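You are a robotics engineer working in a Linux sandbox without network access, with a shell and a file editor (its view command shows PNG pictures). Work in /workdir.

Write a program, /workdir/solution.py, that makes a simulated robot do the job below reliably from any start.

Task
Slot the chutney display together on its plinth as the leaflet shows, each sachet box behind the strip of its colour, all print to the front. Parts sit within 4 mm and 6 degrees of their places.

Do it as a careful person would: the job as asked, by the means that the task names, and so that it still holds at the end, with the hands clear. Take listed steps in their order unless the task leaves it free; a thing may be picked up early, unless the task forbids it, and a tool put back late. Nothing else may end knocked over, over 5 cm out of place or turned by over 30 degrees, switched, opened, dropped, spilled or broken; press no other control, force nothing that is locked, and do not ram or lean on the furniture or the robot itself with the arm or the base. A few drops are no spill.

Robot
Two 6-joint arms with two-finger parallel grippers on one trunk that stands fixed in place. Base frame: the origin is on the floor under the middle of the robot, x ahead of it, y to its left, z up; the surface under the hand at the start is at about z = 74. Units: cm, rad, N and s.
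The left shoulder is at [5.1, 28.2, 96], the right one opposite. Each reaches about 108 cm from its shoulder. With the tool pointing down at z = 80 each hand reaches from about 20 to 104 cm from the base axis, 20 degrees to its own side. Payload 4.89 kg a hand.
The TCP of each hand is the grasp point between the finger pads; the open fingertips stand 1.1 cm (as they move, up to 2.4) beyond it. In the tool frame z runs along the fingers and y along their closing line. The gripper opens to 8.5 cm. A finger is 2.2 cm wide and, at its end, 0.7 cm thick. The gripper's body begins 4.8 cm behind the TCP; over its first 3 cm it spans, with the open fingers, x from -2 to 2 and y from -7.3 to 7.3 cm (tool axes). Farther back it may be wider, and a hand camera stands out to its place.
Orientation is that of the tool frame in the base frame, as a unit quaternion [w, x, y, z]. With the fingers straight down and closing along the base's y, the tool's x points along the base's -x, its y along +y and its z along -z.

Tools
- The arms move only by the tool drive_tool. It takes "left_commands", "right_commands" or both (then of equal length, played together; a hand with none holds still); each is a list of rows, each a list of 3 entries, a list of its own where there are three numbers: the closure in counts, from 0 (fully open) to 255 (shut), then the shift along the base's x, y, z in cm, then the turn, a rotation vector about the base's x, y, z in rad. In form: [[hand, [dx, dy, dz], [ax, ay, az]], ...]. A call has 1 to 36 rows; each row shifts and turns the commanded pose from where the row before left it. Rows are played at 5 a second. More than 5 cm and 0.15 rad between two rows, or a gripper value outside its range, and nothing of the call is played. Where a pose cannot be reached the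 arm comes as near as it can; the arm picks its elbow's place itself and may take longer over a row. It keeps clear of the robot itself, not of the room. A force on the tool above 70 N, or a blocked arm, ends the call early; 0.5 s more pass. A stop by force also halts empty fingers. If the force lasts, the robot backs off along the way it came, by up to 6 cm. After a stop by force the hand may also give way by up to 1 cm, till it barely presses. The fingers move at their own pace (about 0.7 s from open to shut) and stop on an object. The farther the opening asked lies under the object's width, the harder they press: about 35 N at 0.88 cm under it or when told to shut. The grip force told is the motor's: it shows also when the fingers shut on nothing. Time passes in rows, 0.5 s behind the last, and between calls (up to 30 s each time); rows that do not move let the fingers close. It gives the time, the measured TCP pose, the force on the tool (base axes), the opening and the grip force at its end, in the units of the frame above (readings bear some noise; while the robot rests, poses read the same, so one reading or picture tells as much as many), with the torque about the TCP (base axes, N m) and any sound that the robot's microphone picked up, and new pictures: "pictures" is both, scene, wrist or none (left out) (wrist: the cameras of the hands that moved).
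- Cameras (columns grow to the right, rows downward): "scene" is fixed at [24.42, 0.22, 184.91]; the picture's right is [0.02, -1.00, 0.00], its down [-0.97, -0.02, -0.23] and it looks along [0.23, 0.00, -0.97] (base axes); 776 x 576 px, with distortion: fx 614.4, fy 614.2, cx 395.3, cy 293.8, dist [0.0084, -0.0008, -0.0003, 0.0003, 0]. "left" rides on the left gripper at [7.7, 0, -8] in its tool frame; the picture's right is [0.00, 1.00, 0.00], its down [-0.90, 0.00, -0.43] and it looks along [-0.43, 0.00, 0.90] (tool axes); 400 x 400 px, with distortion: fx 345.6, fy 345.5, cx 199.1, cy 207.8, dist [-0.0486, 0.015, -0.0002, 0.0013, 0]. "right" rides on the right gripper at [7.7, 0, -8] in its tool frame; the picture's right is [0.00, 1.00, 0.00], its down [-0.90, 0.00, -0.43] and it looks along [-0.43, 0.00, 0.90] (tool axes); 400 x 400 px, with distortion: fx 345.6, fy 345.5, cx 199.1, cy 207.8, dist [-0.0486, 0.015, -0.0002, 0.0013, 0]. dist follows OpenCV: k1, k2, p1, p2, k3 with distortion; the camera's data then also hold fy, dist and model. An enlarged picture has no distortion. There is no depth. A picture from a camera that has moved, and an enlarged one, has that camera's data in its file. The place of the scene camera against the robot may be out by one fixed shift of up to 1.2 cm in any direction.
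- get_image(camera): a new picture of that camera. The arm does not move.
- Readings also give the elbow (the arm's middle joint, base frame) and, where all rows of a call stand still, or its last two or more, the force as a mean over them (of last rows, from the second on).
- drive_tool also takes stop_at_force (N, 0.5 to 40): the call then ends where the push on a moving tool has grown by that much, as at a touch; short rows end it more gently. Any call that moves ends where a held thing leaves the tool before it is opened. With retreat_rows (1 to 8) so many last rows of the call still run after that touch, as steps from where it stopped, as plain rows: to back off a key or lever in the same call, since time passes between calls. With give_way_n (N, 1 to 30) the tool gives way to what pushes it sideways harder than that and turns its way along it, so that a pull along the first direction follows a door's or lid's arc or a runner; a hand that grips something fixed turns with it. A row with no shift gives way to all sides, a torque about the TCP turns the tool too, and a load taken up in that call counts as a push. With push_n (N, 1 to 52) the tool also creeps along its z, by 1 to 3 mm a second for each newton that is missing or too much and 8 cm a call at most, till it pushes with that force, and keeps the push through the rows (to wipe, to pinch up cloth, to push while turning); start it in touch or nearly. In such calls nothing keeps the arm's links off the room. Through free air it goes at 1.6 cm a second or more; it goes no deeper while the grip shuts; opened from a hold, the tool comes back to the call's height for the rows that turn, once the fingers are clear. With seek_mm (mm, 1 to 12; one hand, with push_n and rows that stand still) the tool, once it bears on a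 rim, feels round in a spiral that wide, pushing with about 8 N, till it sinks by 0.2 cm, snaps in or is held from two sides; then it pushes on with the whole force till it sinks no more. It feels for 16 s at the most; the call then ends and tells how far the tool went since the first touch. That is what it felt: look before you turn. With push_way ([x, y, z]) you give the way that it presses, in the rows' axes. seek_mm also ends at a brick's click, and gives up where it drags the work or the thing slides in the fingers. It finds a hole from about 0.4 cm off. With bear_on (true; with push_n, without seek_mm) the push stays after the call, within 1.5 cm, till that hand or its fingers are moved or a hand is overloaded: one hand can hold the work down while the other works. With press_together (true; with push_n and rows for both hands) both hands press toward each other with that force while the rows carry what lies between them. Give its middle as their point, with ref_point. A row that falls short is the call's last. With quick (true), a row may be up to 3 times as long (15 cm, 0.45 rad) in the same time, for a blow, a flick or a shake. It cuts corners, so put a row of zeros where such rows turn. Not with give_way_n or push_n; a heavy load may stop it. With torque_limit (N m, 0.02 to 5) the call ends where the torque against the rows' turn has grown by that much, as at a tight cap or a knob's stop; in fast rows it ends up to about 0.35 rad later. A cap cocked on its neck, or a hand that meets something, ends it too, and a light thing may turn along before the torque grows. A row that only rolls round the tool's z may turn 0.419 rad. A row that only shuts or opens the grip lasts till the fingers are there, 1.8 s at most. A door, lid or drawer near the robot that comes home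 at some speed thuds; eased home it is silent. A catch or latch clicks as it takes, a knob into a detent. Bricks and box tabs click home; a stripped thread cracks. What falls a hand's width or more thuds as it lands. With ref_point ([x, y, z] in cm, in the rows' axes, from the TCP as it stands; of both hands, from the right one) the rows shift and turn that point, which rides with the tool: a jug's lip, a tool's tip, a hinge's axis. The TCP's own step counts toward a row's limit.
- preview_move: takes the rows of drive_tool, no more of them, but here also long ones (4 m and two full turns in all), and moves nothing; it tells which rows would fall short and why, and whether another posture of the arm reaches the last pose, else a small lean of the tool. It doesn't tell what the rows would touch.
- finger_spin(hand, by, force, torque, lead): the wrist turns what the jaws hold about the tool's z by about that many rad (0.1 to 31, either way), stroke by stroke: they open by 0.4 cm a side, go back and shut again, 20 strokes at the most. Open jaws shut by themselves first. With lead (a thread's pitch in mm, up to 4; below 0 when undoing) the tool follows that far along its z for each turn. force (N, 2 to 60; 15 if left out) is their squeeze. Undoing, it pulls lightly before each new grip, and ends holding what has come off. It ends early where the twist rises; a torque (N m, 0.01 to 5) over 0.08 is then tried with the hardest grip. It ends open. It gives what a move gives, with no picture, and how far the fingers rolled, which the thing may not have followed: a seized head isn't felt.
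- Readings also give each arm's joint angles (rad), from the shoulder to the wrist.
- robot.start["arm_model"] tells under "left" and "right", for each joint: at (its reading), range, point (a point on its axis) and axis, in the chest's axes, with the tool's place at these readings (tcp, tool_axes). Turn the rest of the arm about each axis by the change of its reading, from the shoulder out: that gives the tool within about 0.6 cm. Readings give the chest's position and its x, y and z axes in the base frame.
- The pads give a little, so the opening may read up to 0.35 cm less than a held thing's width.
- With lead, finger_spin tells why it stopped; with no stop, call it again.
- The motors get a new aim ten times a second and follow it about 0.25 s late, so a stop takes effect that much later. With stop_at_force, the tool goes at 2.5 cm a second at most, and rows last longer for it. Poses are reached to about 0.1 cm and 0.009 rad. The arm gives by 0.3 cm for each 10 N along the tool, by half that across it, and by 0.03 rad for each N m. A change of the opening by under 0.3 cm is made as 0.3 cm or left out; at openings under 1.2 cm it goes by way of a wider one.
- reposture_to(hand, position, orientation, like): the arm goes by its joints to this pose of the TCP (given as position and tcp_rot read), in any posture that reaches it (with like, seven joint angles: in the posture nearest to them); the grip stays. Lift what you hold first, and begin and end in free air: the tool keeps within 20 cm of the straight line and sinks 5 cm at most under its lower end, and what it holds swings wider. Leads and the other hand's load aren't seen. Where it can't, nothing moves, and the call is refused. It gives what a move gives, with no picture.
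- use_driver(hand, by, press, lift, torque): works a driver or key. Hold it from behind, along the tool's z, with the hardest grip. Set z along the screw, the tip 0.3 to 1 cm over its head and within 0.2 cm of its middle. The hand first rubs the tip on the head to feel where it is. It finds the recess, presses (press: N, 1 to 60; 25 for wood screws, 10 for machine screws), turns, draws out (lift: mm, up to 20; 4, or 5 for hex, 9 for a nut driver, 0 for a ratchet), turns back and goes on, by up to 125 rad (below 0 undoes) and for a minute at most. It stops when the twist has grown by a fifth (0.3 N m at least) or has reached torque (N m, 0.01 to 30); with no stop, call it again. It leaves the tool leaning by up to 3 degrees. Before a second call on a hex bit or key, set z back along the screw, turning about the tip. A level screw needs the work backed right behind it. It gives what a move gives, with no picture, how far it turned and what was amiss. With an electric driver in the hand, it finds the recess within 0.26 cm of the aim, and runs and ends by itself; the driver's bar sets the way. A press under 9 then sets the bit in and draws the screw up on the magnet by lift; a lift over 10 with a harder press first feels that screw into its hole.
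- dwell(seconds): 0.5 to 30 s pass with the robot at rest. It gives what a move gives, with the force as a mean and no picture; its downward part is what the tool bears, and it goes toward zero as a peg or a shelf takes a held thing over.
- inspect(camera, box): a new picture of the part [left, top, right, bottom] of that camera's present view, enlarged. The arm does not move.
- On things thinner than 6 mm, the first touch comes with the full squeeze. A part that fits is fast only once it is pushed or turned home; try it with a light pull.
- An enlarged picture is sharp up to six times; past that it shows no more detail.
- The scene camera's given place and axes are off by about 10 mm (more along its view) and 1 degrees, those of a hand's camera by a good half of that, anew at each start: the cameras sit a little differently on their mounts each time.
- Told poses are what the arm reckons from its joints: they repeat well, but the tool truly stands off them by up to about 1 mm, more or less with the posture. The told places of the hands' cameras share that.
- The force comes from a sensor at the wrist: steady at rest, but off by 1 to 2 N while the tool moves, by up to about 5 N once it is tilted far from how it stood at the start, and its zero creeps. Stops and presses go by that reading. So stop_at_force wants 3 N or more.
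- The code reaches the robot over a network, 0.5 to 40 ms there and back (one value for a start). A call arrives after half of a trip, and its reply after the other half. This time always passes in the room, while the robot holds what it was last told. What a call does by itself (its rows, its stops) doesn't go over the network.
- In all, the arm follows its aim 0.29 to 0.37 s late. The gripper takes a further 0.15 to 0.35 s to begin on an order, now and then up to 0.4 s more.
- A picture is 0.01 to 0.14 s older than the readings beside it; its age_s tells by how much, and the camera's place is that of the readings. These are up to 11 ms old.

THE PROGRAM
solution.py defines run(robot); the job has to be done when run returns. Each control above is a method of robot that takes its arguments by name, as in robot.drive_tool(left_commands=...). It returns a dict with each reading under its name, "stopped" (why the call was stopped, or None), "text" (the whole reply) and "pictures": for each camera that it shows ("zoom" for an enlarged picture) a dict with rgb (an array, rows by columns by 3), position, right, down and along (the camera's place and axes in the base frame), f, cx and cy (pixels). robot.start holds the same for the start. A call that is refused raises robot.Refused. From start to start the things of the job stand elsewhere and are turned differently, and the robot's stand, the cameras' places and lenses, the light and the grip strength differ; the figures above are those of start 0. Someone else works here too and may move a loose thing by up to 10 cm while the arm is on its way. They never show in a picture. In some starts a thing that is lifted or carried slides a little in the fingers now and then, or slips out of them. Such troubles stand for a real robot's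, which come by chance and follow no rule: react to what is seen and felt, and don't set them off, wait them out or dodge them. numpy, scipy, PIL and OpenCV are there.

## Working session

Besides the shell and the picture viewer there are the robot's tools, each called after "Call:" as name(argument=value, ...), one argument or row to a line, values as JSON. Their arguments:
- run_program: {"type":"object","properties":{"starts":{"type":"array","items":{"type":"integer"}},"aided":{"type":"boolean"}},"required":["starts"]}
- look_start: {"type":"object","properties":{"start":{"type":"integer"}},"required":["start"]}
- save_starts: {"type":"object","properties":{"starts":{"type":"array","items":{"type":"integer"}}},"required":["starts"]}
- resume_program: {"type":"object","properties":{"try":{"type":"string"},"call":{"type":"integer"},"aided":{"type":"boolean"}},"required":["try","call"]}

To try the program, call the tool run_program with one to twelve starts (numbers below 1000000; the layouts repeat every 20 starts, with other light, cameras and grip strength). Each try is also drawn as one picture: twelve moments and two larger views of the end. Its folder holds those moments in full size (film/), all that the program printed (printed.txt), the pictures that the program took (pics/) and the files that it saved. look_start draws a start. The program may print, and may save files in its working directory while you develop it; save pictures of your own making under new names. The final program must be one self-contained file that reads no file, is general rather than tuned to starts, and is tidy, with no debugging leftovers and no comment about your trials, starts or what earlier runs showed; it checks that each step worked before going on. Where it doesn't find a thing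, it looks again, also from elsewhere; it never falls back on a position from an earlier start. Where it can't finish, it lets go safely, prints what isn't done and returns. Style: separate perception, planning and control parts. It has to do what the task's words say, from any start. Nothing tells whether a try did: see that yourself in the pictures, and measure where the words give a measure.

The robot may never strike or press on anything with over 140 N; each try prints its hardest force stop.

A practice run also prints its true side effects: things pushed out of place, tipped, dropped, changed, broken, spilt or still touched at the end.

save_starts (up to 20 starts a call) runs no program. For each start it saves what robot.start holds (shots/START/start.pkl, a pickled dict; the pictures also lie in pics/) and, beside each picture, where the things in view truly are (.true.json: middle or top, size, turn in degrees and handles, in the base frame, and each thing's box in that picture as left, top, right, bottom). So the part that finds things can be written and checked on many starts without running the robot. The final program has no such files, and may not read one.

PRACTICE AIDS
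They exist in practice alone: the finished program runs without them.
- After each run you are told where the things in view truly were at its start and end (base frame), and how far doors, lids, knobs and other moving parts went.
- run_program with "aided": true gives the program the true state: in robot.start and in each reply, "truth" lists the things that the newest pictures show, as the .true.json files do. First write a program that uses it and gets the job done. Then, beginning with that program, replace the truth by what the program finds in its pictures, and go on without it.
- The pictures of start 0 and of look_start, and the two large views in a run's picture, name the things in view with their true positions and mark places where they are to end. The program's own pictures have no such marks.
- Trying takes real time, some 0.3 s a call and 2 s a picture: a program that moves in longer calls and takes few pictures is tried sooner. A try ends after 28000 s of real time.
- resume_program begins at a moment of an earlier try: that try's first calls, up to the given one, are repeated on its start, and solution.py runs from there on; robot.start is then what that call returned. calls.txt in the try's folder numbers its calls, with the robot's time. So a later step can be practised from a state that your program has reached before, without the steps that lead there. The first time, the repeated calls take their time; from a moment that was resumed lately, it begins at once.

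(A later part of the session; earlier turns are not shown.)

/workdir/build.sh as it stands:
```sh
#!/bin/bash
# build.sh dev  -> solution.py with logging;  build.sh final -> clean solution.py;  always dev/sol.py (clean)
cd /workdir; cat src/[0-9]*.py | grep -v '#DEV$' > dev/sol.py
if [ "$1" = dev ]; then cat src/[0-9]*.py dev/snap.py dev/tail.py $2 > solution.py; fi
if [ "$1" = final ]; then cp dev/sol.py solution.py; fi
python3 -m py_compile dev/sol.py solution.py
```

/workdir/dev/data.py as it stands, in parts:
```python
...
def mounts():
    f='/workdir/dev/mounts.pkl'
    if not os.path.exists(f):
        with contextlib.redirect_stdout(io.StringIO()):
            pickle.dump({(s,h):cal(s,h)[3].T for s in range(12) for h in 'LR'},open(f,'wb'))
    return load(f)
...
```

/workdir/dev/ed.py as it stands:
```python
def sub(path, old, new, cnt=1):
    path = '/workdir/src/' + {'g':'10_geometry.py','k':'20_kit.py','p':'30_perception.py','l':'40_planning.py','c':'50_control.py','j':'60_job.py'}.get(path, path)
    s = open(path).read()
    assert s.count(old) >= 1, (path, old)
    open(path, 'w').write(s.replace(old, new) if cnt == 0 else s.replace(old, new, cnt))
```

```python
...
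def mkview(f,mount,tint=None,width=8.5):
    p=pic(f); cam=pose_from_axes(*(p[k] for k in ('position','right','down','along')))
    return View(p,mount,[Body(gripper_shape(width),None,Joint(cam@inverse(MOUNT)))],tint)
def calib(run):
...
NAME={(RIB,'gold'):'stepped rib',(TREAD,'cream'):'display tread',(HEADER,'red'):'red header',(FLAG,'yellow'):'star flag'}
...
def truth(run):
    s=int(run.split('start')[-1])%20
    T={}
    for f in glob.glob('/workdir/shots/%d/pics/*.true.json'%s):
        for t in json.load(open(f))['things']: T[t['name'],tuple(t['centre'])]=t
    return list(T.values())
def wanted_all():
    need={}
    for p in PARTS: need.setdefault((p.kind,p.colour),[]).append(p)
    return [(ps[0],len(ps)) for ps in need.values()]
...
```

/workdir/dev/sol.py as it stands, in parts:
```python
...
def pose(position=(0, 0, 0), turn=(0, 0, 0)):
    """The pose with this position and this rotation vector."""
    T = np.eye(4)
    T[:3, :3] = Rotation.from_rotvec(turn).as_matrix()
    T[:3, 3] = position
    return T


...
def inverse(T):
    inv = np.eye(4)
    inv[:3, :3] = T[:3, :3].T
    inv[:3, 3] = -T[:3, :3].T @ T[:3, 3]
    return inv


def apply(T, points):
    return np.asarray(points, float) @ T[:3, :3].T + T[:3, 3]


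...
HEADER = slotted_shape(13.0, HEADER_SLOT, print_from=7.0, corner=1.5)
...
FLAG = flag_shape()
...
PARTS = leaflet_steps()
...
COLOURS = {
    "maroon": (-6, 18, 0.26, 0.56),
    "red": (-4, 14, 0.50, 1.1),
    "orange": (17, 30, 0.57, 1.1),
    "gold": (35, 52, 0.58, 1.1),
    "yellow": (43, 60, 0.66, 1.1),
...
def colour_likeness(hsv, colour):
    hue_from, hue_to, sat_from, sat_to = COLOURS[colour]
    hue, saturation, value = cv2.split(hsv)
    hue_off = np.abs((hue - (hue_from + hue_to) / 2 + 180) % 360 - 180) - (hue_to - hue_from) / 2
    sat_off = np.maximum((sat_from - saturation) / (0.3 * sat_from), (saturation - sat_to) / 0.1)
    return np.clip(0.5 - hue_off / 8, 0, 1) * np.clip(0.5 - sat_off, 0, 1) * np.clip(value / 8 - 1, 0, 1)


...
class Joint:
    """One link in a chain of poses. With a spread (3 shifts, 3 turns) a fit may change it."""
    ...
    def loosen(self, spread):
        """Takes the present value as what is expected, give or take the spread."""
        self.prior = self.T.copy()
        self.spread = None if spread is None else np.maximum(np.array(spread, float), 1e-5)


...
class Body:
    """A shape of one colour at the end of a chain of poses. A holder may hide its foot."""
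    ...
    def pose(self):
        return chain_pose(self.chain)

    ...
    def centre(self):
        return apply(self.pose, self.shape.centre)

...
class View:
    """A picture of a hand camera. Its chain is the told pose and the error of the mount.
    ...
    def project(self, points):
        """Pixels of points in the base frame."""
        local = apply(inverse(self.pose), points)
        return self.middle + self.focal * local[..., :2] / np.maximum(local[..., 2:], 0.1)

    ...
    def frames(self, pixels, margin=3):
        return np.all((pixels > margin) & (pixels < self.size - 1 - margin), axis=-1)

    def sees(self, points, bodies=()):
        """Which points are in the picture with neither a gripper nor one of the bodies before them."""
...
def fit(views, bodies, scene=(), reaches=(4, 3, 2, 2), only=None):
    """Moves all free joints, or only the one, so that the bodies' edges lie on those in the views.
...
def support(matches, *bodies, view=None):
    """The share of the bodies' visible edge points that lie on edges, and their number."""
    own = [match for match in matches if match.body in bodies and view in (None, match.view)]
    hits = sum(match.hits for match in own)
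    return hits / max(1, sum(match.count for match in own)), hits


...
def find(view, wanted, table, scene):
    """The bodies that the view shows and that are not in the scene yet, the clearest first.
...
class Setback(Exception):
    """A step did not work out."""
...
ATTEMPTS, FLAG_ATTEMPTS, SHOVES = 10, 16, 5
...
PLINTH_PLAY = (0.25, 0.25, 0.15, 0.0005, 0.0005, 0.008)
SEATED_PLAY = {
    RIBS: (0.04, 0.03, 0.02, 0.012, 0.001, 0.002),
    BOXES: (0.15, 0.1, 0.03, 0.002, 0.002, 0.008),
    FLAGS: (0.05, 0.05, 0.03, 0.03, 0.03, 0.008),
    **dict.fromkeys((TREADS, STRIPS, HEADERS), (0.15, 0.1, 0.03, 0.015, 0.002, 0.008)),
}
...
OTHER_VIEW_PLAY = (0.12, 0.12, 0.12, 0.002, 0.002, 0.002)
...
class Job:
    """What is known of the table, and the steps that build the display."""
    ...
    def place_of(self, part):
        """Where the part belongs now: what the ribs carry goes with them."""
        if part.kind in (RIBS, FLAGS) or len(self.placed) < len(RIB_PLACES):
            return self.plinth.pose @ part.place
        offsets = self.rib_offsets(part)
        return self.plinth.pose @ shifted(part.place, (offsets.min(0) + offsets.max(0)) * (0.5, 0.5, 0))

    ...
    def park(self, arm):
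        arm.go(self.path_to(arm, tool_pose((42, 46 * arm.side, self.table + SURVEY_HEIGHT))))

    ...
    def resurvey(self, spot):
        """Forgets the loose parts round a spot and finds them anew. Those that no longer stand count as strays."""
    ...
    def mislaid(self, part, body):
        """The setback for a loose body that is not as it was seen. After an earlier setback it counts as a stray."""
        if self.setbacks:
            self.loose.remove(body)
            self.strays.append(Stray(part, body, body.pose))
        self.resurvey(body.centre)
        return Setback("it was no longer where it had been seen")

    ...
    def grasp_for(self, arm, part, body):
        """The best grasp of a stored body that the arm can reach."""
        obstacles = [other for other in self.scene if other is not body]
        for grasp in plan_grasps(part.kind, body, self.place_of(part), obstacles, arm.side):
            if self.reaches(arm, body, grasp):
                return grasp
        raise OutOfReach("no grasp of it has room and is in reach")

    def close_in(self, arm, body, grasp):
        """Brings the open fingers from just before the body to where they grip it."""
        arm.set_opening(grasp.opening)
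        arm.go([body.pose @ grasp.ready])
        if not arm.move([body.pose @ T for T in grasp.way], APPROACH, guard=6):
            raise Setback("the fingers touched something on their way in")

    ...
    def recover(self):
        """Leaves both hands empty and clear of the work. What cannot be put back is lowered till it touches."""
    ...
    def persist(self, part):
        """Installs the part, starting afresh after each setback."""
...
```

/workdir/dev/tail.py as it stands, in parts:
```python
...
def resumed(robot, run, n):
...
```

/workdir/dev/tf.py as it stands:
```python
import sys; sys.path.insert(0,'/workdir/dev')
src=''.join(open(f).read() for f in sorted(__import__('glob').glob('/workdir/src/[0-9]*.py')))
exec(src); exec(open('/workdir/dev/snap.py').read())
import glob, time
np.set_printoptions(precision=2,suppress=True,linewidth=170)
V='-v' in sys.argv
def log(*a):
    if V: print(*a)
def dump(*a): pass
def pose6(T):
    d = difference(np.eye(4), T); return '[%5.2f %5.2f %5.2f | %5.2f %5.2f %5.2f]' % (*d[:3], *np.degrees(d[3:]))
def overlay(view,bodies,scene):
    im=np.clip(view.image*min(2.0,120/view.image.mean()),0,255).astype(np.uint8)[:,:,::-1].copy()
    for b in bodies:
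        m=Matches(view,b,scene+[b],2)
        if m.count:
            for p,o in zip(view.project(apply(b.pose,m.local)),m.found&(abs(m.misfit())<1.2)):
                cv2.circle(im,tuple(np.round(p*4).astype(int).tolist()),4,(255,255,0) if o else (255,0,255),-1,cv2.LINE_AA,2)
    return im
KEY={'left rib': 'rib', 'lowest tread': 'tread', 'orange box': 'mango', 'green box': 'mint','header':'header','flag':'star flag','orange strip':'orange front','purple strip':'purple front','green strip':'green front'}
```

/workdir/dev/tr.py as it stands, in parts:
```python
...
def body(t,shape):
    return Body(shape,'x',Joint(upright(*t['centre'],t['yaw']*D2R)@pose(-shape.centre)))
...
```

```bash
cd /workdir && cat > /tmp/e.py <<'E'
import sys; sys.path.insert(0,'/workdir/dev')
from ed import sub
sub('p','''MIN_CONTRAST = 0.06
''','''GLARE = (240, 236, 190)  # the red, green and blue from which on overexposure washes out the hue of cream
MIN_CONTRAST = 0.06
''')
sub('p','''            self._likeness[colour] = colour_likeness(self.hsv, colour)
''','''            likeness = colour_likeness(self.hsv, colour)
            if colour == "cream":
                excess = cv2.GaussianBlur(self.image, (0, 0), 0.7) * np.float32(self.tint) - np.float32(GLARE)
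                likeness = np.maximum(likeness, np.clip(excess.min(2) / 8, 0, 1))
            self._likeness[colour] = likeness
''')
sub('p','''    """Whether most of the body is in the picture, and more of it than an edge."""
''','''    """Whether most of the body is in the picture, and more of it than an edge.

    The header has to show its face, since any red trim looks like its edge.
    """
''')
sub('p','''    return breadth > 1.2 and view.sees(apply(body.pose, shape.points[shape.painted])).mean() > 0.75
''','''    in_view = view.sees(apply(body.pose, shape.points[shape.painted])).mean()
    return breadth > (4.0 if shape is HEADER else 1.2) and in_view > 0.75
''')
E
python3 /tmp/e.py; grep -n "well_shown" src/*.py
cat > dev/glare.py <<'E'
# treads in the survey pictures, as recorded and brightened till they clip
import sys; runs=sys.argv[1:]; sys.argv=['x']; __name__='x'
exec(open('/workdir/dev/ghost.py').read())
_pic=pic; GAIN=[1.0]
def pic(f):
    d=_pic(f); d['rgb']=np.clip(d['rgb']*GAIN[0],0,255).astype(np.uint8); return d
for run in runs:
    run=os.path.dirname(run); F,i,plinth,mounts,tints=calib(run); T=truth(run); GAIN[0]=1.0
    v=mkview(F[i+1],mounts['right'],tints['right']); raw=v.image*v.tint
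    px=v.project(np.array([np.array(t['centre'])+(0,y,.25) for t in T if t['name']=='display tread' for y in (-4,4)])).astype(int); px=px[v.frames(px)]
    level=np.median(raw[px[:,1],px[:,0],0]); line=os.path.basename(run)
    for target in (0,260,285):
        GAIN[0]=max(1,target/level); res=[]
        for f in F[i:i+4]:
            if 'right' not in f: continue
            v=mkview(f,mounts['right'],tints['right']); good=bad=0
            for b in find(v,[(PARTS[3],3)],plinth.pose[2,3],[plinth]):
                d=min(np.linalg.norm((b.centre-t['centre'])[:2]) for t in T if t['name']=='display tread')
                good+=d<1.2
                if d>=1.2: res.append('GHOST%s'%b.centre[:2])
            res.append(str(good))
        line+=' | x%.2f '%GAIN[0]+' '.join(res)
    print(line,flush=True)
E
export OMP_NUM_THREADS=1 OPENBLAS_NUM_THREADS=1
(timeout 560 python3 dev/glare.py runs/060_*/calib.pk runs/056_*/calib.pk runs/042_*/calib.pk > /tmp/g1.txt 2>&1 &) ; timeout 560 python3 dev/glare.py runs/059_*/calib.pk runs/038_*/calib.pk runs/052_*/calib.pk > /tmp/g2.txt 2>&1; sleep 20; cat /tmp/g1.txt /tmp/g2.txt
```

```text
src/30_perception.py:433:def well_shown(view, body):
src/30_perception.py:481:                good = hits > 35 and well_shown(view, guess) and confirmed([view], matches, guess, known)
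060_start41 | x1.00 0 3 2 | x1.17 0 3 2 | x1.28 0 3 2
060_start42 | x1.00 0 3 2 | x1.09 0 3 2 | x1.20 0 3 2
060_start43 | x1.00 0 3 1 | x1.21 0 3 1 | x1.33 0 3 1
060_start44 | x1.00 0 3 2 | x1.03 0 3 2 | x1.13 0 3 2
060_start45 | x1.00 0 3 2 | x1.30 0 3 2 | x1.43 0 3 2
060_start47 | x1.00 3 3 0 | x1.39 3 3 0 | x1.53 3 3 0
056_start1 | x1.00 0 3 2 | x1.16 0 3 2 | x1.27 0 3 2
056_start11 | x1.00 3 3 2 | x1.02 3 3 2 | x1.12 3 3 2
056_start16 | x1.00 0 3 | x1.07 0 3 | x1.17 0 3
056_start17 | x1.00 0 3 | x1.19 0 3 | x1.30 0 3
056_start3 | x1.00 0 3 1 | x1.13 0 3 1 | x1.24 0 3 1
056_start8 | x1.00 1 3 3 | x1.25 1 3 3 | x1.37 1 3 3
042_start30 | x1.00 0 3 2 | x1.41 0 3 2 | x1.54 0 3 2
042_start31 | x1.00 3 3 1 | x1.29 3 3 1 | x1.41 3 3 1
042_start32 | x1.00 0 3 3 | x1.19 0 3 3 | x1.30 0 3 3
042_start33 | x1.00 0 3 2 | x1.02 0 3 2 | x1.12 0 3 2
059_start35 | x1.00 0 3 2 | x1.17 0 3 2 | x1.28 0 3 2
059_start36 | x1.00 0 3 2 | x1.35 0 3 2 | x1.48 0 3 2
059_start37 | x1.00 0 3 2 | x1.43 0 3 2 | x1.57 0 3 2
059_start38 | x1.00 1 3 3 | x1.34 1 3 3 | x1.47 1 3 3
059_start39 | x1.00 0 3 2 | x1.33 0 3 2 | x1.46 0 3 2
059_start40 | x1.00 1 3 | x1.24 1 3 | x1.36 1 3
038_start24 | x1.00 0 3 2 | x1.38 0 3 2 | x1.51 0 3 2
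038_start26 | x1.00 0 3 0 | x1.34 0 3 0 | x1.47 0 3 0
038_start27 | x1.00 3 3 0 | x1.31 3 3 0 | x1.43 3 3 0
038_start29 | x1.00 0 3 2 | x1.26 0 3 2 | x1.38 0 3 2
052_start0 | x1.00 0 3 1 | x1.49 0 3 1 | x1.64 0 3 1
052_start10 | x1.00 0 3 2 | x1.41 0 3 2 | x1.55 0 3 2
052_start17 | x1.00 0 3 2 | x1.19 0 3 2 | x1.31 0 3 2
052_start2 | x1.00 0 3 2 | x1.24 0 3 2 | x1.36 0 3 2
052_start6 | x1.00 0 3 0 | x1.11 0 3 0 | x1.22 0 3 0
```

```bash
cd /workdir && cat > dev/bright.py <<'E'
# the whole survey on recorded pictures, brightened or darkened
import sys; runs=sys.argv[1:]; sys.argv=['x']; __name__='x'
exec(open('/workdir/dev/ghost.py').read())
_pic=pic; GAIN=[1.0]
def pic(f):
    d=_pic(f); d['rgb']=np.clip(d['rgb']*GAIN[0],0,255).astype(np.uint8); return d
for run in runs:
    run=os.path.dirname(run); F,i,plinth,mounts,tints=calib(run); T=truth(run); GAIN[0]=1.0
    level={s:np.mean([np.median(pic(f)['rgb']) for f in F[:13] if s in f]) for s in('left','right')}
    line=os.path.basename(run)+' L%d R%d'%(level['left'],level['right'])
    for target in (0,205,105):
        loose=[]; res=[]
        def missing():
            return [(p,n-sum(map(p.looks_like,loose))) for p,n in wanted_all() if n>sum(map(p.looks_like,loose))]
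        for f in F[i:i+9]:
            if 'zoom' in f or not missing(): break
            side='left' if 'left' in f else 'right'; GAIN[0]=target/level[side] if target else 1
            v=mkview(f,mounts[side],tints[side])
            while missing() and (found:=find(v,missing(),plinth.pose[2,3],[plinth]+loose)): loose+=found
        for b in loose:
            name=NAME[b.shape,b.colour]; d=min([np.linalg.norm((b.centre-t['centre'])[:2]) for t in T if t['name'].startswith(name)],default=99)
            if d>1.2: res.append('GHOST %s %s'%(name,b.centre[:2]))
        line+=' | '+' '.join(res+['%s:%d'%(p.name,n) for p,n in missing()])
    print(line,flush=True)
E
export OMP_NUM_THREADS=1 OPENBLAS_NUM_THREADS=1
(timeout 570 python3 dev/bright.py runs/060_*/calib.pk runs/056_*/calib.pk runs/042_*/calib.pk > /tmp/g1.txt 2>&1 &) ; timeout 570 python3 dev/bright.py runs/059_*/calib.pk runs/038_*/calib.pk runs/052_*/calib.pk > /tmp/g2.txt 2>&1; cat /tmp/g1.txt /tmp/g2.txt
```

```text
060_start41 L95 R98 |  | orange strip:1 orange box:1 | 
060_start42 L110 R121 |  | left rib:3 orange box:1 flag:1 | 
060_start43 L85 R101 |  | lowest tread:3 orange strip:1 orange box:1 flag:1 | 
060_start44 L115 R116 |  | orange box:1 flag:1 | lowest tread:1
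060_start45 L99 R101 |  | orange box:1 flag:1 | 
060_start47 L85 R88 |  | orange box:1 flag:1 | 
056_start1 L114 R107 |  | orange box:1 | 
056_start11 L118 R126 |  | GHOST display tread [58.79 36.64] GHOST mango sachet [61.46 40.6 ] lowest tread:1 flag:1 | 
042_start46 | x1.00 0 3 1 | x1.22 0 3 1 | x1.34 0 3 1
059_start35 L99 R102 |  | lowest tread:2 orange strip:1 orange box:1 flag:1 | 
059_start36 L101 R91 |  | lowest tread:2 orange strip:1 green strip:1 orange box:1 flag:1 | 
059_start37 L84 R81 |  | left rib:3 lowest tread:3 orange strip:1 orange box:1 flag:1 | 
059_start38 L81 R88 |  | orange box:1 | 
059_start39 L82 R94 |  | orange strip:1 orange box:1 flag:1 | 
059_start40 L84 R96 |  | orange strip:1 orange box:1 flag:1 | 
038_start24 L92 R88 |  | GHOST mint sachet [55.63 34.54] left rib:3 lowest tread:3 orange strip:1 green strip:1 orange box:1 flag:1 | 
038_start26 L83 R94 | flag:1 | orange strip:1 orange box:1 flag:1 | flag:1
```

```bash
cd /workdir; pkill -f dev/bright.py; pkill -f dev/glare.py; sed -i 's/for target in (0,205,105):/for target in (145,65):/' dev/bright.py
export OMP_NUM_THREADS=1 OPENBLAS_NUM_THREADS=1
timeout 560 python3 dev/bright.py runs/060_*/calib.pk runs/056_*/calib.pk > /tmp/g3.txt 2>&1 &
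timeout 560 python3 dev/bright.py runs/059_*/calib.pk runs/038_*/calib.pk runs/052_*/calib.pk > /tmp/g4.txt 2>&1; wait; cat /tmp/g3.txt /tmp/g4.txt
```

```text
060_start41 L95 R98 |  | 
060_start42 L110 R121 |  | 
060_start43 L85 R101 | orange strip:1 | 
060_start44 L115 R116 | orange box:1 | lowest tread:1
060_start45 L99 R101 |  | 
060_start47 L85 R88 |  | 
056_start1 L114 R107 |  | 
056_start11 L118 R126 |  | 
056_start16 L82 R100 | orange box:1 | 
056_start17 L96 R98 | left rib:1 orange strip:1 orange box:1 | 
056_start3 L120 R105 |  | 
056_start8 L75 R93 |  | 
059_start35 L99 R102 | orange strip:1 orange box:1 | 
059_start36 L101 R91 | orange strip:1 orange box:1 | 
059_start37 L84 R81 | orange strip:1 | 
059_start38 L81 R88 |  | 
059_start39 L82 R94 |  | 
059_start40 L84 R96 |  | 
038_start24 L92 R88 | orange strip:1 | 
038_start26 L83 R94 | flag:1 | flag:1
038_start27 L85 R95 |  | 
038_start29 L93 R99 |  | 
052_start0 L89 R83 |  | 
052_start10 L90 R86 |  | 
052_start17 L96 R98 |  | 
```

```bash
cd /workdir && cat > /tmp/e.py <<'E'
import sys; sys.path.insert(0,'/workdir/dev')
from ed import sub
sub('p','''GLARE = (240, 236, 190)  # the red, green and blue from which on overexposure washes out the hue of cream
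''','''GLARE = (240, 236, 190)  # the red, green and blue from which on overexposure washes out the hue of cream
GLARE_DRIFT = 8.0        # degrees by which other hues may rise where the red is overexposed
''')
sub('p','''def colour_likeness(hsv, colour):
    hue_from, hue_to, sat_from, sat_to = COLOURS[colour]
    hue, saturation, value = cv2.split(hsv)
''','''def colour_likeness(hsv, glare, colour):
    """glare tells, from 0 to 1 for each channel of each pixel, whether it is overexposed."""
    hue_from, hue_to, sat_from, sat_to = COLOURS[colour]
    hue_to = hue_to + GLARE_DRIFT * glare[..., 0]
    hue, saturation, value = cv2.split(hsv)
''')
sub('p','''    return np.clip(0.5 - hue_off / 8, 0, 1) * np.clip(0.5 - sat_off, 0, 1) * np.clip(value / 8 - 1, 0, 1)
''','''    likeness = np.clip(0.5 - hue_off / 8, 0, 1) * np.clip(0.5 - sat_off, 0, 1) * np.clip(value / 8 - 1, 0, 1)
    return np.maximum(likeness, glare.min(2)) if colour == "cream" else likeness
''')
sub('p','''            likeness = colour_likeness(self.hsv, colour)
            if colour == "cream":
                excess = cv2.GaussianBlur(self.image, (0, 0), 0.7) * np.float32(self.tint) - np.float32(GLARE)
                likeness = np.maximum(likeness, np.clip(excess.min(2) / 8, 0, 1))
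            self._likeness[colour] = likeness
''','''            self._likeness[colour] = colour_likeness(self.hsv, self.glare, colour)
''')
sub('p','''        self.hsv = cv2.cvtColor(cv2.GaussianBlur(image, (0, 0), 0.7), cv2.COLOR_RGB2HSV)
''','''        smooth = cv2.GaussianBlur(image, (0, 0), 0.7)
        self.hsv = cv2.cvtColor(smooth, cv2.COLOR_RGB2HSV)
        self.glare = np.clip((smooth * np.float32(self.tint) - np.float32(GLARE)) / 8, 0, 1)
''')
E
python3 /tmp/e.py; grep -n "colour_likeness" src/*.py dev/*.py | grep -v "dev/sol.py\|final_v1"; cat dev/snap.py; sed -i 's/for target in (145,65):/for target in (0,145):/' dev/bright.py
export OMP_NUM_THREADS=1 OPENBLAS_NUM_THREADS=1
timeout 560 python3 dev/bright.py runs/060_*/calib.pk runs/056_*/calib.pk > /tmp/g3.txt 2>&1 &
timeout 560 python3 dev/bright.py runs/059_*/calib.pk runs/038_*/calib.pk runs/042_*/calib.pk > /tmp/g4.txt 2>&1; wait; cat /tmp/g3.txt /tmp/g4.txt
```

```text
src/30_perception.py:37:def colour_likeness(hsv, glare, colour):
src/30_perception.py:158:            self._likeness[colour] = colour_likeness(self.hsv, self.glare, colour)

# ---- dev only: snapshots ----
import pickle, io, os
def _named():
    g = globals(); d = {k: v for k, v in g.items() if isinstance(v, (Shape, Kind)) or (isinstance(v, type) and k in ('Job', 'Arm', 'Load', 'Body', 'Joint', 'Grasp', 'Stray'))}
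    d.update({'part:' + p.name: p for p in PARTS}); return d
_view_init = View.__init__
def _view_init2(self, picture, mount, screens=(), tint=None):
    _view_init(self, picture, mount, screens, tint); self._picture = picture
View.__init__ = _view_init2
def freeze(obj, path):
    names = {id(v): k for k, v in _named().items()}
    class P(pickle.Pickler):
        def persistent_id(self, o):
            if id(o) in names: return ('name', names[id(o)])
            if isinstance(o, Shape): return ('grip', round(2 * o.prisms[0].lower[1], 1))
            if hasattr(o, 'drive_tool') and not isinstance(o, type): return ('robot',)
            if isinstance(o, View):
                p = {k: v for k, v in o._picture.items() if k != 'rgb'}
                return ('view', p, cv2.imencode('.png', np.ascontiguousarray(o._picture['rgb']))[1].tobytes(), o.chain, o.screens, o.tint)
            if isinstance(o, dict) and 'pictures' in o: return ('readings', {k: v for k, v in o.items() if k not in ('pictures', 'truth')})
    with open(path, 'wb') as f: P(f, 4).dump(obj)
def thaw(path, robot=None):
    names = _named(); shared = {}
    class U(pickle.Unpickler):
        def persistent_load(self, p):
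            if p[0] == 'name': return names[p[1]]
            if p[0] == 'grip': return gripper_shape(p[1])
            if p[0] == 'robot': return robot
            if p[0] == 'readings': shared.update(p[1]); shared['pictures'] = {}; return shared
            v = View(dict(p[1], rgb=cv2.imdecode(np.frombuffer(p[2], np.uint8), 1)), p[3][1], p[4], p[5]); v.chain = p[3]; return v
    return U(open(path, 'rb')).load()
060_start41 L95 R98 |  | 
060_start42 L110 R121 |  | 
060_start43 L85 R101 |  | 
060_start44 L115 R116 |  | 
060_start45 L99 R101 |  | 
060_start47 L85 R88 |  | 
056_start1 L114 R107 |  | 
056_start11 L118 R126 |  | 
056_start16 L82 R100 |  | 
056_start17 L96 R98 |  | orange strip:1
056_start3 L120 R105 |  | 
056_start8 L75 R93 |  | 
059_start35 L99 R102 |  | orange strip:1
059_start36 L101 R91 |  | orange strip:1
059_start37 L84 R81 |  | 
059_start38 L81 R88 |  | 
059_start39 L82 R94 |  | 
059_start40 L84 R96 |  | 
038_start24 L92 R88 |  | 
038_start26 L83 R94 | flag:1 | flag:1
038_start27 L85 R95 |  | 
038_start29 L93 R99 |  | 
042_start30 L103 R93 |  | 
042_start31 L85 R83 |  | 
042_start32 L106 R113 |  | 
042_start33 L123 R120 |  | 
042_start34 L90 R84 |  | 
```

```bash
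cd /workdir && sed -n '/^def flag_shape/,/^$/p' src/20_kit.py; grep -n "FLAG_HOLE\|^FLAGS" src/20_kit.py; sed -n '/^def sits/,$p' src/30_perception.py; for r in runs/048_* runs/049_* runs/052_* runs/056_* runs/057_* runs/058_* runs/061_*; do grep -h " free \|PLACED flag\|review flag" $r/log.txt | sed 's/  */ /g' | awk -v r=$(basename $r) 'BEGIN{printf r": "}{ if($2=="free") printf "f(%s %s|%s %s) ", $4$5,$6,$(NF-2),$(NF-1); else printf "%s ", $0} END{print ""}' | cut -c1-330; done
```

```text
def flag_shape():
    angles = np.arange(24) * np.pi / 12
    radii = np.where(np.arange(24) % 2, 2.7, 3.4)
    star = np.column_stack([radii * np.sin(angles), 18.0 + radii * np.cos(angles)])
    return Shape([Prism(star, 1, -0.7, -0.4), block((-0.4, 0.4), (-0.4, 0.4), (0, 18.4))],
                 paint=lambda x, y, z: y < -0.41, coat=lambda x, y, z: (y < -0.41) | (np.abs(x) > 0.6),
                 anchor=(0, -0.55, 20.2), print_area=(-1.8, 1.8, 17.0, 19.0))

20:FLAG_HOLE = (12.0, -6.0)
76:    marks = throats([(x, 0, SLOT, 19.9) for x in RIB_PLACES] + [(*FLAG_HOLE, 0.9, 0.9)], PLINTH_TOP)
129:FLAGS = Kind(FLAG, 0.55, 2.5, (0, -0.15, 15.8), 1.1, 0.9, 2.2, 2.0, 8)
156:    parts.append(Part("flag", FLAGS, "yellow", upright(*FLAG_HOLE, GROOVE_FLOOR)))
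def sits(body, place):
    """Whether the body is at the place, well within what the job allows.

    The flag goes by its foot. A squeezed box shows its height less well than the rest.
    """
    shape, T = body.shape, inverse(place) @ body.pose
    height = 0.6 if shape is SQUEEZED_BOX else 0.28
    foot = shape.points[shape.points[:, 2] < 0.01]
    middle = foot.mean(0) if shape is FLAG else shape.centre
    return (np.linalg.norm((apply(T, middle) - middle)[:2]) < 0.3
            and np.abs(apply(T, foot)[:, 2]).max() < height and np.linalg.norm(turn_of(T)) < np.radians(4))
048_start12: f([0.03 -0.04|0.13 2.28) f([0.05 -0.03|0.15 2.18) f([0.04 -0.02|0.61 -0.13)  988 PLACED flag True [ 0.04 -0.03 0.02 | 0.60 -0.04 -0.02]  995 review flag 0.82/143 [-0.01 -0.02 0.00 | 0.63 0.18 0.02] True 
048_start14: f([0.03 -0.01|1.08 1.29) f([0.04 -0.03|0.53 -0.59)  978 PLACED flag True [ 0.04 0.00 0.03 | 0.66 -0.52 0.22]  986 review flag 0.89/157 [ 0.02 -0.06 0.01 | 0.38 -0.28 0.03] True 
048_start4: f([-0.010.04 0.03|2.63 -0.44) f([0.04 -0.01|0.11 2.16) f([0.04 0.01|0.76 1.72) f([0.04 -0.01|0.42 2.19) f([0.01 0.05|2.64 0.04) f([-0.010.03 0.03|2.23 -0.07) f([0.03 0.03|1.32 -1.12)  1072 PLACED flag True [ 0.04 0.01 0.03 | 1.28 -1.15 -0.01]  1080 review flag 0.82/141 [ 0.01 0.00 0.01 | 1.11 -1.12 0.15] True 
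048_start9: f([0.02 0.00|0.94 -1.31)  1101 PLACED flag True [ 0.02 -0.00 0.03 | 0.97 -1.20 0.20]  1108 review flag 0.86/152 [ 0.02 -0.05 0.01 | 0.84 -1.09 -0.06] True 
049_start13: f([-0.00-0.03 0.03|0.07 -0.14)  1355 PLACED flag True [-0.01 -0.02 0.03 | 0.07 -0.16 0.07]  1366 review flag 0.82/141 [-0.03 -0.03 0.01 | -0.08 -0.15 -0.05] True 
049_start15: 
049_start18: f([-0.00-0.02 0.04|0.32 0.62)  1249 PLACED flag True [ 0.01 -0.04 0.03 | 0.28 0.60 0.19]  1259 review flag 0.81/143 [-0.03 0.00 -0.00 | 0.37 0.65 0.02] True 
049_start5: f([0.02 0.04|2.49 -0.01) f([0.01 -0.02|0.31 1.32)  1301 PLACED flag True [ 0.03 -0.04 0.03 | 0.27 1.41 0.12]  1312 review flag 0.84/148 [-0.01 0.00 0.01 | 0.44 1.51 0.01] True 
049_start7: f([0.03 -0.01|0.58 -0.82)  1160 PLACED flag True [ 0.03 -0.00 0.02 | 0.64 -0.86 -0.03]  1167 review flag 0.82/145 [-0.00 -0.01 0.01 | 0.64 -0.78 0.06] True 
052_start0: 
052_start10: 
052_start17: 
052_start2: f([0.03 0.01|2.59 -0.02) f([0.04 -0.02|1.14 -2.49) f([0.01 -0.04|0.11 1.46)  1328 PLACED flag True [-0.02 -0.01 0.03 | 0.26 1.61 -0.00]  1338 review flag 0.81/142 [-0.02 -0.01 0.01 | 0.15 1.56 0.01] True 
052_start6: 
056_start1: f([0.04 0.01|0.06 0.29)  1119 PLACED flag True [ 0.04 0.02 0.01 | 0.06 0.46 0.15]  1126 review flag 0.84/142 [ 0.01 -0.00 0.00 | -0.06 0.61 -0.11] True 
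056_start11: f([0.04 0.00|0.68 0.44)  1259 PLACED flag True [ 0.03 0.01 0.01 | 0.63 0.67 0.03]  1266 review flag 0.86/146 [ 0.00 -0.03 0.01 | 0.44 0.89 -0.01] True 
056_start16: 
056_start17: f([0.01 0.05|2.64 -0.19) f([0.04 -0.03|0.07 2.15) f([0.03 -0.02|0.49 1.06)  1094 PLACED flag True [ 0.03 -0.00 0.03 | 0.57 1.13 0.13]  1101 review flag 0.85/148 [-0.00 -0.04 0.01 | 0.35 1.39 0.04] True 
056_start3: 
056_start8: f([0.00 0.04|2.65 0.94) f([-0.00-0.02 0.03|0.84 2.18) f([-0.00-0.03 0.03|0.37 2.47) f([-0.00-0.03 0.02|0.64 -0.09)  1398 PLACED flag True [ 0.01 -0.03 0.03 | 0.72 -0.21 0.05]  1406 review flag 0.85/149 [-0.01 -0.05 0.00 | 0.62 -0.07 0.10] True 
057_start2: f([0.00 0.00|0.00 0.00)  1181 PLACED flag True [ 0.02 -0.01 0.00 | 0.75 -1.29 -0.05]  1188 review flag 0.77/132 [-0.01 -0.01 0.01 | 0.63 -0.95 0.01] True 
057_start7: f([0.03 -0.01|1.05 1.29) f([0.03 0.00|1.06 2.38) f([0.01 0.03|2.50 0.68) f([0.03 -0.03|0.32 -0.22)  1268 PLACED flag True [ 0.02 -0.01 0.03 | 0.40 -0.10 0.11]  1275 review flag 0.85/150 [ 0.02 -0.04 0.01 | 0.28 -0.04 0.02] True 
058_start16: 
061_start41: f([0.02 -0.00|0.12 -0.62)  762 PLACED flag True [ 0.01 -0.00 0.03 | 0.09 -0.56 -0.13]  770 review flag 0.92/160 [ 0.01 -0.04 0.01 | -0.17 -0.45 -0.15] True 
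```

```bash
cd /workdir && cat > dev/flagend.py <<'E'
# the flag's offset in the last pictures of a try
import sys; runs=sys.argv[1:]; sys.argv=['x']; __name__='x'
exec(open('/workdir/dev/ghost.py').read())
for run in runs:
    F,i,plinth,mounts,tints=calib(run); line=os.path.basename(run)
    for fs in (F[-6:-4],F[-4:-2],F[-2:]):
        vs=[]
        for f in fs:
            p=pic(f); side='left' if 'left' in f else 'right' if 'right' in f else ('left' if 'right' in fs[1] else 'right')
            v=View(p,mounts[side],[],tints[side]); v.chain[0].loosen(OTHER_VIEW_PLAY); vs.append(v)
        plinth.chain[0].loosen(PLINTH_PLAY)
        D=[plinth]+[Body(p.kind.shape,p.colour,plinth.chain[0],Joint(p.place,SEATED_PLAY[p.kind])) for p in PARTS]
        m=fit(vs,D,[],(9,7,5,3,2,2)); fl=D[-1]
        d=apply(inverse(plinth.pose@PARTS[-1].place),fl.centre)-FLAG.centre
        line+=' | %s %.2f sup %.2f'%(d[:2],np.linalg.norm(d),support(m,fl)[0])
    print(line,flush=True)
E
python3 dev/flagend.py runs/060_start4[2-7] runs/059_*
```

```text
060_start42 | [0.22 0.  ] 0.23 sup 0.48 | [-0.01 -0.21] 0.21 sup 0.93 | [-0.02 -0.22] 0.22 sup 0.82
060_start43 | [0.24 0.18] 0.30 sup 0.39 | [-0.13 -0.17] 0.21 sup 0.93 | [-0.11 -0.19] 0.22 sup 0.85
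060_start44 | [ 0.28 -0.07] 0.29 sup 0.82 | [ 0.29 -0.06] 0.29 sup 0.91 | [ 0.28 -0.04] 0.28 sup 0.87
060_start45 | [ 0.01 -0.11] 0.12 sup 0.80 | [ 0.01 -0.1 ] 0.10 sup 0.88 | [ 0.02 -0.11] 0.11 sup 0.84
060_start47 | [-0.09 -0.09] 0.13 sup 0.60 | [-0.19 -0.18] 0.26 sup 0.96 | [-0.2  -0.18] 0.27 sup 0.84
059_start35 | [-0.13 -0.11] 0.17 sup 0.88 | [-0.11 -0.09] 0.15 sup 0.95 | [-0.12 -0.07] 0.14 sup 0.86
059_start36 | [ 0.03 -0.17] 0.17 sup 0.80 | [ 0.02 -0.19] 0.19 sup 0.90 | [ 0.04 -0.19] 0.19 sup 0.82
059_start37 | [ 0.11 -0.05] 0.12 sup 0.58 | [ 0.01 -0.15] 0.16 sup 0.83 | [-0.02 -0.16] 0.16 sup 0.77
059_start38 | [0.16 0.06] 0.17 sup 0.56 | [-0.02 -0.13] 0.13 sup 0.96 | [ 0.01 -0.16] 0.16 sup 0.90
059_start39 | [-0.02 -0.1 ] 0.11 sup 0.88 | [-0.01 -0.1 ] 0.10 sup 0.95 | [-0.02 -0.12] 0.13 sup 0.88
059_start40 | [-0.02 -0.13] 0.14 sup 0.87 | [-0.05 -0.13] 0.14 sup 0.95 | [-0.02 -0.15] 0.16 sup 0.85
```

```bash
cd /workdir && grep -h "SETBACK" runs/04[2-9]*/log.txt runs/05*/log.txt runs/061*/log.txt 2>/dev/null | sed 's/^ *[0-9]* SETBACK //; s/^\(left\|middle\|right\|lowest\|top\|orange\|green\|purple\) //' | sort | uniq -c | sort -rn | head -24; sed -n '/^def route/,/^def /p' src/40_planning.py | head -20; grep -n "def plan_rescues" -A40 src/45_grasps.py | grep -v '#DEV$'
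```

```text
     29 rib it lies where it cannot be gripped
     23 header it slipped out of the fingers
     21 strip it slipped out of the fingers
     19 rib it slipped out of the fingers
     17 box it slipped out of the fingers
     16 header the fingers touched something on their way in
     12 tread it slipped out of the fingers
      7 box it was not found
      5 flag it slipped out of the fingers
      3 tread it was no longer where it had been seen
      2 rib it could not be slid to where it can be gripped
      2 header it was not found
      2 header it lies where it cannot be gripped
      2 header it could not be slid to where it can be gripped
      2 flag it was no longer where it had been seen
      1 tread no grasp of it has room and is in reach
      1 strip no grasp of it has room and is in reach
      1 strip it was no longer where it had been seen
      1 strip it lies where it cannot be gripped
      1 rib the plinth was no longer where it had been
      1 rib it was no longer where it had been seen
      1 header the other hand did not get hold of it
      1 header it was no longer where it had been seen
      1 header it did not sit in its place after letting go
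def route(start, goal, height):
    """Poses that lead up to the height, across at no less than that, and down to the goal."""
    return [raised(T, max(height - T[2, 3], 0)) for T in (start, goal)] + [goal]


def up_and_over(start, goal):
209:def plan_rescues(kind, body, place, site, failed):
210-    """Yields grasps that have room by a body that lies any way up, best first.
211-
212-    failed lists grasps and where the body lay for them. They are not repeated there, and count against their like.
213-    """
214-    spent = [grasp for grasp, T in failed if same_spot(kind.shape, T, body.pose, 1.0)]
215-    rated = []
216-    for grasp in all_grasps(kind):
217-        tool = body.pose @ grasp.way[0]
218-        overstep = site.overstep(tool, grasp.opening)
219-        if workable(tool) and overstep < MOST_OVERSTEP and grasp not in spent:
220-            cost = (grasp.cost + np.linalg.norm(tool_angles(tool)[1:]) + 0.25 * overstep
221-                    + REGRASP_COST * regrasps(grasp, place)
222-                    + sum(np.linalg.norm(grasp.tips - other.tips) < 3 for other, _ in failed))
223-            rated += [(cost, 0.35, grasp), (cost + 0.7, 0.08, grasp)]
224-    for _, margin, grasp in sorted(rated, key=lambda entry: entry[0]):
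225-        handovers = (plan_handovers(kind, grasp, grasp.grip, place, side) for side in (1, -1))
226-        if site.allows(grasp, body, margin) and (fit_to_set(grasp, place) or any(handovers)):
227-            yield grasp
228-
229-
230-def fit_to_set(grasp, place):
231-    return grasp.final and workable(place @ grasp.grip)
232-
233-
234-def at_an_angle(first, second):
235-    """Whether two hands that point these ways can meet, each slanting in from its own side."""
236-    return -0.37 < first @ second < 0.85
237-
238-
239-def regrasps(grasp, place):
240-    """How often a part that is held so has to change hands before it can be set at the place."""
241-    return 0 if fit_to_set(grasp, place) else 1 if at_an_angle(grasp.grip[:3, 2], -UP) else 2
242-
243-
244-def plan_passes(grasp, tool, takings, side):
245-    """Ways to pass on a part that the hand on this side holds with the tool at this pose in the part's frame.
246-
247-    Each is one of the takings, for the other hand, and the part's pose about the middle between the hands.
248-    The best comes first.
249-    """
```

```bash
cd /workdir && cat > /tmp/e.py <<'E'
import sys; sys.path.insert(0,'/workdir/dev')
from ed import sub
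sub('j','''    def mislaid(self, part, body):
''','''    def mislaid(self, part, body, sign="it was no longer where it had been seen"):
''')
sub('j','''        self.resurvey(body.centre)
        return Setback("it was no longer where it had been seen")
''','''        self.resurvey(body.centre)
        return Setback(sign)
''')
sub('j','''        grasp = self.grasp_for(arm, part, body)
        self.close_in(arm, body, grasp)
        unloaded = arm.force
''','''        grasp = self.grasp_for(arm, part, body)
        try:
            self.close_in(arm, body, grasp)
        except Setback as touch:
            self.recover()
            raise self.mislaid(part, body, str(touch))
        unloaded = arm.force
''')
sub('j','''            if not (chances and seen) or np.linalg.norm(flag.centre - apply(self.place_of(part), FLAG.centre)) < 0.3:
                return
''','''            offset = np.linalg.norm(flag.centre - apply(self.place_of(part), FLAG.centre))
            if not (chances and seen) or offset < (0.24 if chances > FLAG_ATTEMPTS / 2 else 0.3):
                return
''')
E
python3 /tmp/e.py; grep checkpoint runs/061_start41/log.txt | cut -c1-60 | paste - - -
cat > /tmp/exp.py <<'E'
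def experiment(robot):
    job = resumed(robot, '061_start41', N)
    real, left = Job.close_in, [2]
    def fake(self, arm, body, grasp):
        real(self, arm, body, grasp)
        if left[0]:
            left[0] -= 1; raise Setback("the fingers touched something on their way in")
    Job.close_in = fake
    try:
        for part in PARTS:
            job.persist(part)
            if part.name == 'orange strip': break
        print('done')
    except Setback as s: print('Stopped', s)
    for arm in (job.left, job.right): job.park(arm)
E
N=$(grep "checkpoint.*orange strip" runs/061_start41/log.txt | head -1 | awk '{print $3}'); echo N=$N; sed -i "s/, N)/, $N)/" /tmp/exp.py; ./build.sh dev /tmp/exp.py
```

```text
  121    checkpoint 110 left rib	  164    checkpoint 141 middle rib	  208    checkpoint 170 right rib
  251    checkpoint 199 lowest tread	  292    checkpoint 228 middle tread	  334    checkpoint 258 top tread
  377    checkpoint 288 orange strip	  418    checkpoint 317 green strip	  463    checkpoint 347 purple strip
  508    checkpoint 377 orange box	  552    checkpoint 406 green box	  599    checkpoint 436 purple box
  642    checkpoint 465 header	  661    checkpoint 484 setback	  661    checkpoint 484 header
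  704    checkpoint 512 flag		
N=288
```

Call:
resume_program(
  try="runs/061_start41",
  call=288,
)

```text
start 41: the program ran to its end; ended at 549 s after 112 calls; force stops 0; side effects: none; picture: runs/062_start41/film.png
truly, at the start (base frame, cm): display plinth middle [58.7, -7.1, 75.2], turned -89.0 degrees; stepped rib middle [61.6, 29.6, 84.0], turned -85.0 degrees; stepped rib middle [66.6, 30.0, 84.0], turned -85.0 degrees; stepped rib middle [71.6, 30.4, 84.0], turned -85.0 degrees; display tread middle [42.5, -34.8, 75.6], turned -86.0 degrees; orange front strip middle [46.7, 28.2, 77.6], turned -85.0 degrees; mango sachet box middle [66.6, -31.5, 76.8], turned -97.0 degrees; display tread middle [50.8, -34.2, 75.6], turned -86.0 degrees; green front strip middle [51.7, 28.7, 77.6], turned -85.0 degrees; mint sachet box middle [40.8, 6.9, 76.8], turned -85.0 degrees; display tread middle [59.0, -33.7, 75.6], turned -86.0 degrees; purple front strip middle [41.7, 27.8, 77.6], turned -85.0 degrees; date sachet box middle [72.5, -32.0, 76.8], turned -90.0 degrees; red header board middle [56.7, 29.1, 81.1], turned -85.0 degrees; star flag middle [69.6, -44.5, 85.2], turned -88.0 degrees; tread rest middle [50.8, -34.2, 74.7], turned -86.0 degrees
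truly, at the end (base frame, cm): display plinth middle [62.7, -0.4, 75.2], turned -89.0 degrees; stepped rib middle [62.6, 7.1, 83.9], turned 1.0 degrees; stepped rib middle [62.7, -0.4, 83.9], turned 1.0 degrees; stepped rib middle [62.8, -7.9, 83.9], turned 1.0 degrees; display tread middle [56.4, -0.4, 80.6], turned -89.0 degrees; orange front strip middle [53.7, -0.5, 79.8], turned -89.0 degrees; mango sachet box middle [66.6, -31.5, 76.8], turned -97.0 degrees; display tread middle [62.4, -0.4, 85.1], turned -89.0 degrees; green front strip middle [51.7, 28.6, 77.6], turned -85.0 degrees; mint sachet box middle [40.8, 6.9, 76.8], turned -85.0 degrees; display tread middle [68.4, -0.4, 89.6], turned -89.0 degrees; purple front strip middle [41.7, 27.8, 77.6], turned -85.0 degrees; date sachet box middle [72.5, -32.0, 76.8], turned -90.0 degrees; red header board middle [57.0, 29.1, 81.1], turned -85.0 degrees; star flag middle [69.6, -44.5, 85.2], turned -88.0 degrees; coriander sauce bottle middle [51.2, -59.2, 84.2], turned -55.0 degrees
421 orange strip the fingers touched something on their way in
472 orange strip the fingers touched something on their way in
done
```

```bash
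cd /workdir && ./build.sh final && md5sum solution.py && wc -l solution.py && awk 'length>120{print FILENAME": "FNR}' solution.py; python3 -m pyflakes solution.py 2>&1 | head; grep -n "DEV\|truth\|open(\|pickle\|log(\"" solution.py | head; diff dev/final_v1.py solution.py
```

```text
83913423e0b999e1d815b923fb804acb  solution.py
2689 solution.py
python3.13: No module named pyflakes
403a404,405
> GLARE = (240, 236, 190)  # the red, green and blue from which on overexposure washes out the hue of cream
> GLARE_DRIFT = 8.0        # degrees by which other hues may rise where the red is overexposed
420c422,423
< def colour_likeness(hsv, colour):
---
> def colour_likeness(hsv, glare, colour):
>     """glare tells, from 0 to 1 for each channel of each pixel, whether it is overexposed."""
421a425
>     hue_to = hue_to + GLARE_DRIFT * glare[..., 0]
425c429,430
<     return np.clip(0.5 - hue_off / 8, 0, 1) * np.clip(0.5 - sat_off, 0, 1) * np.clip(value / 8 - 1, 0, 1)
---
>     likeness = np.clip(0.5 - hue_off / 8, 0, 1) * np.clip(0.5 - sat_off, 0, 1) * np.clip(value / 8 - 1, 0, 1)
>     return np.maximum(likeness, glare.min(2)) if colour == "cream" else likeness
500c505,507
<         self.hsv = cv2.cvtColor(cv2.GaussianBlur(image, (0, 0), 0.7), cv2.COLOR_RGB2HSV)
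---
>         smooth = cv2.GaussianBlur(image, (0, 0), 0.7)
>         self.hsv = cv2.cvtColor(smooth, cv2.COLOR_RGB2HSV)
>         self.glare = np.clip((smooth * np.float32(self.tint) - np.float32(GLARE)) / 8, 0, 1)
536c543
<             self._likeness[colour] = colour_likeness(self.hsv, colour)
---
>             self._likeness[colour] = colour_likeness(self.hsv, self.glare, colour)
813c820,823
<     """Whether most of the body is in the picture, and more of it than an edge."""
---
>     """Whether most of the body is in the picture, and more of it than an edge.
> 
>     The header has to show its face, since any red trim looks like its edge.
>     """
818c828,829
<     return breadth > 1.2 and view.sees(apply(body.pose, shape.points[shape.painted])).mean() > 0.75
---
>     in_view = view.sees(apply(body.pose, shape.points[shape.painted])).mean()
>     return breadth > (4.0 if shape is HEADER else 1.2) and in_view > 0.75
2114c2125
<     def mislaid(self, part, body):
---
>     def mislaid(self, part, body, sign="it was no longer where it had been seen"):
2120c2131
<         return Setback("it was no longer where it had been seen")
---
>         return Setback(sign)
2248c2259,2263
<         self.close_in(arm, body, grasp)
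---
>         try:
>             self.close_in(arm, body, grasp)
>         except Setback as touch:
>             self.recover()
>             raise self.mislaid(part, body, str(touch))
2538c2553,2554
<             if not (chances and seen) or np.linalg.norm(flag.centre - apply(self.place_of(part), FLAG.centre)) < 0.3:
---
>             offset = np.linalg.norm(flag.centre - apply(self.place_of(part), FLAG.centre))
>             if not (chances and seen) or offset < (0.24 if chances > FLAG_ATTEMPTS / 2 else 0.3):
```

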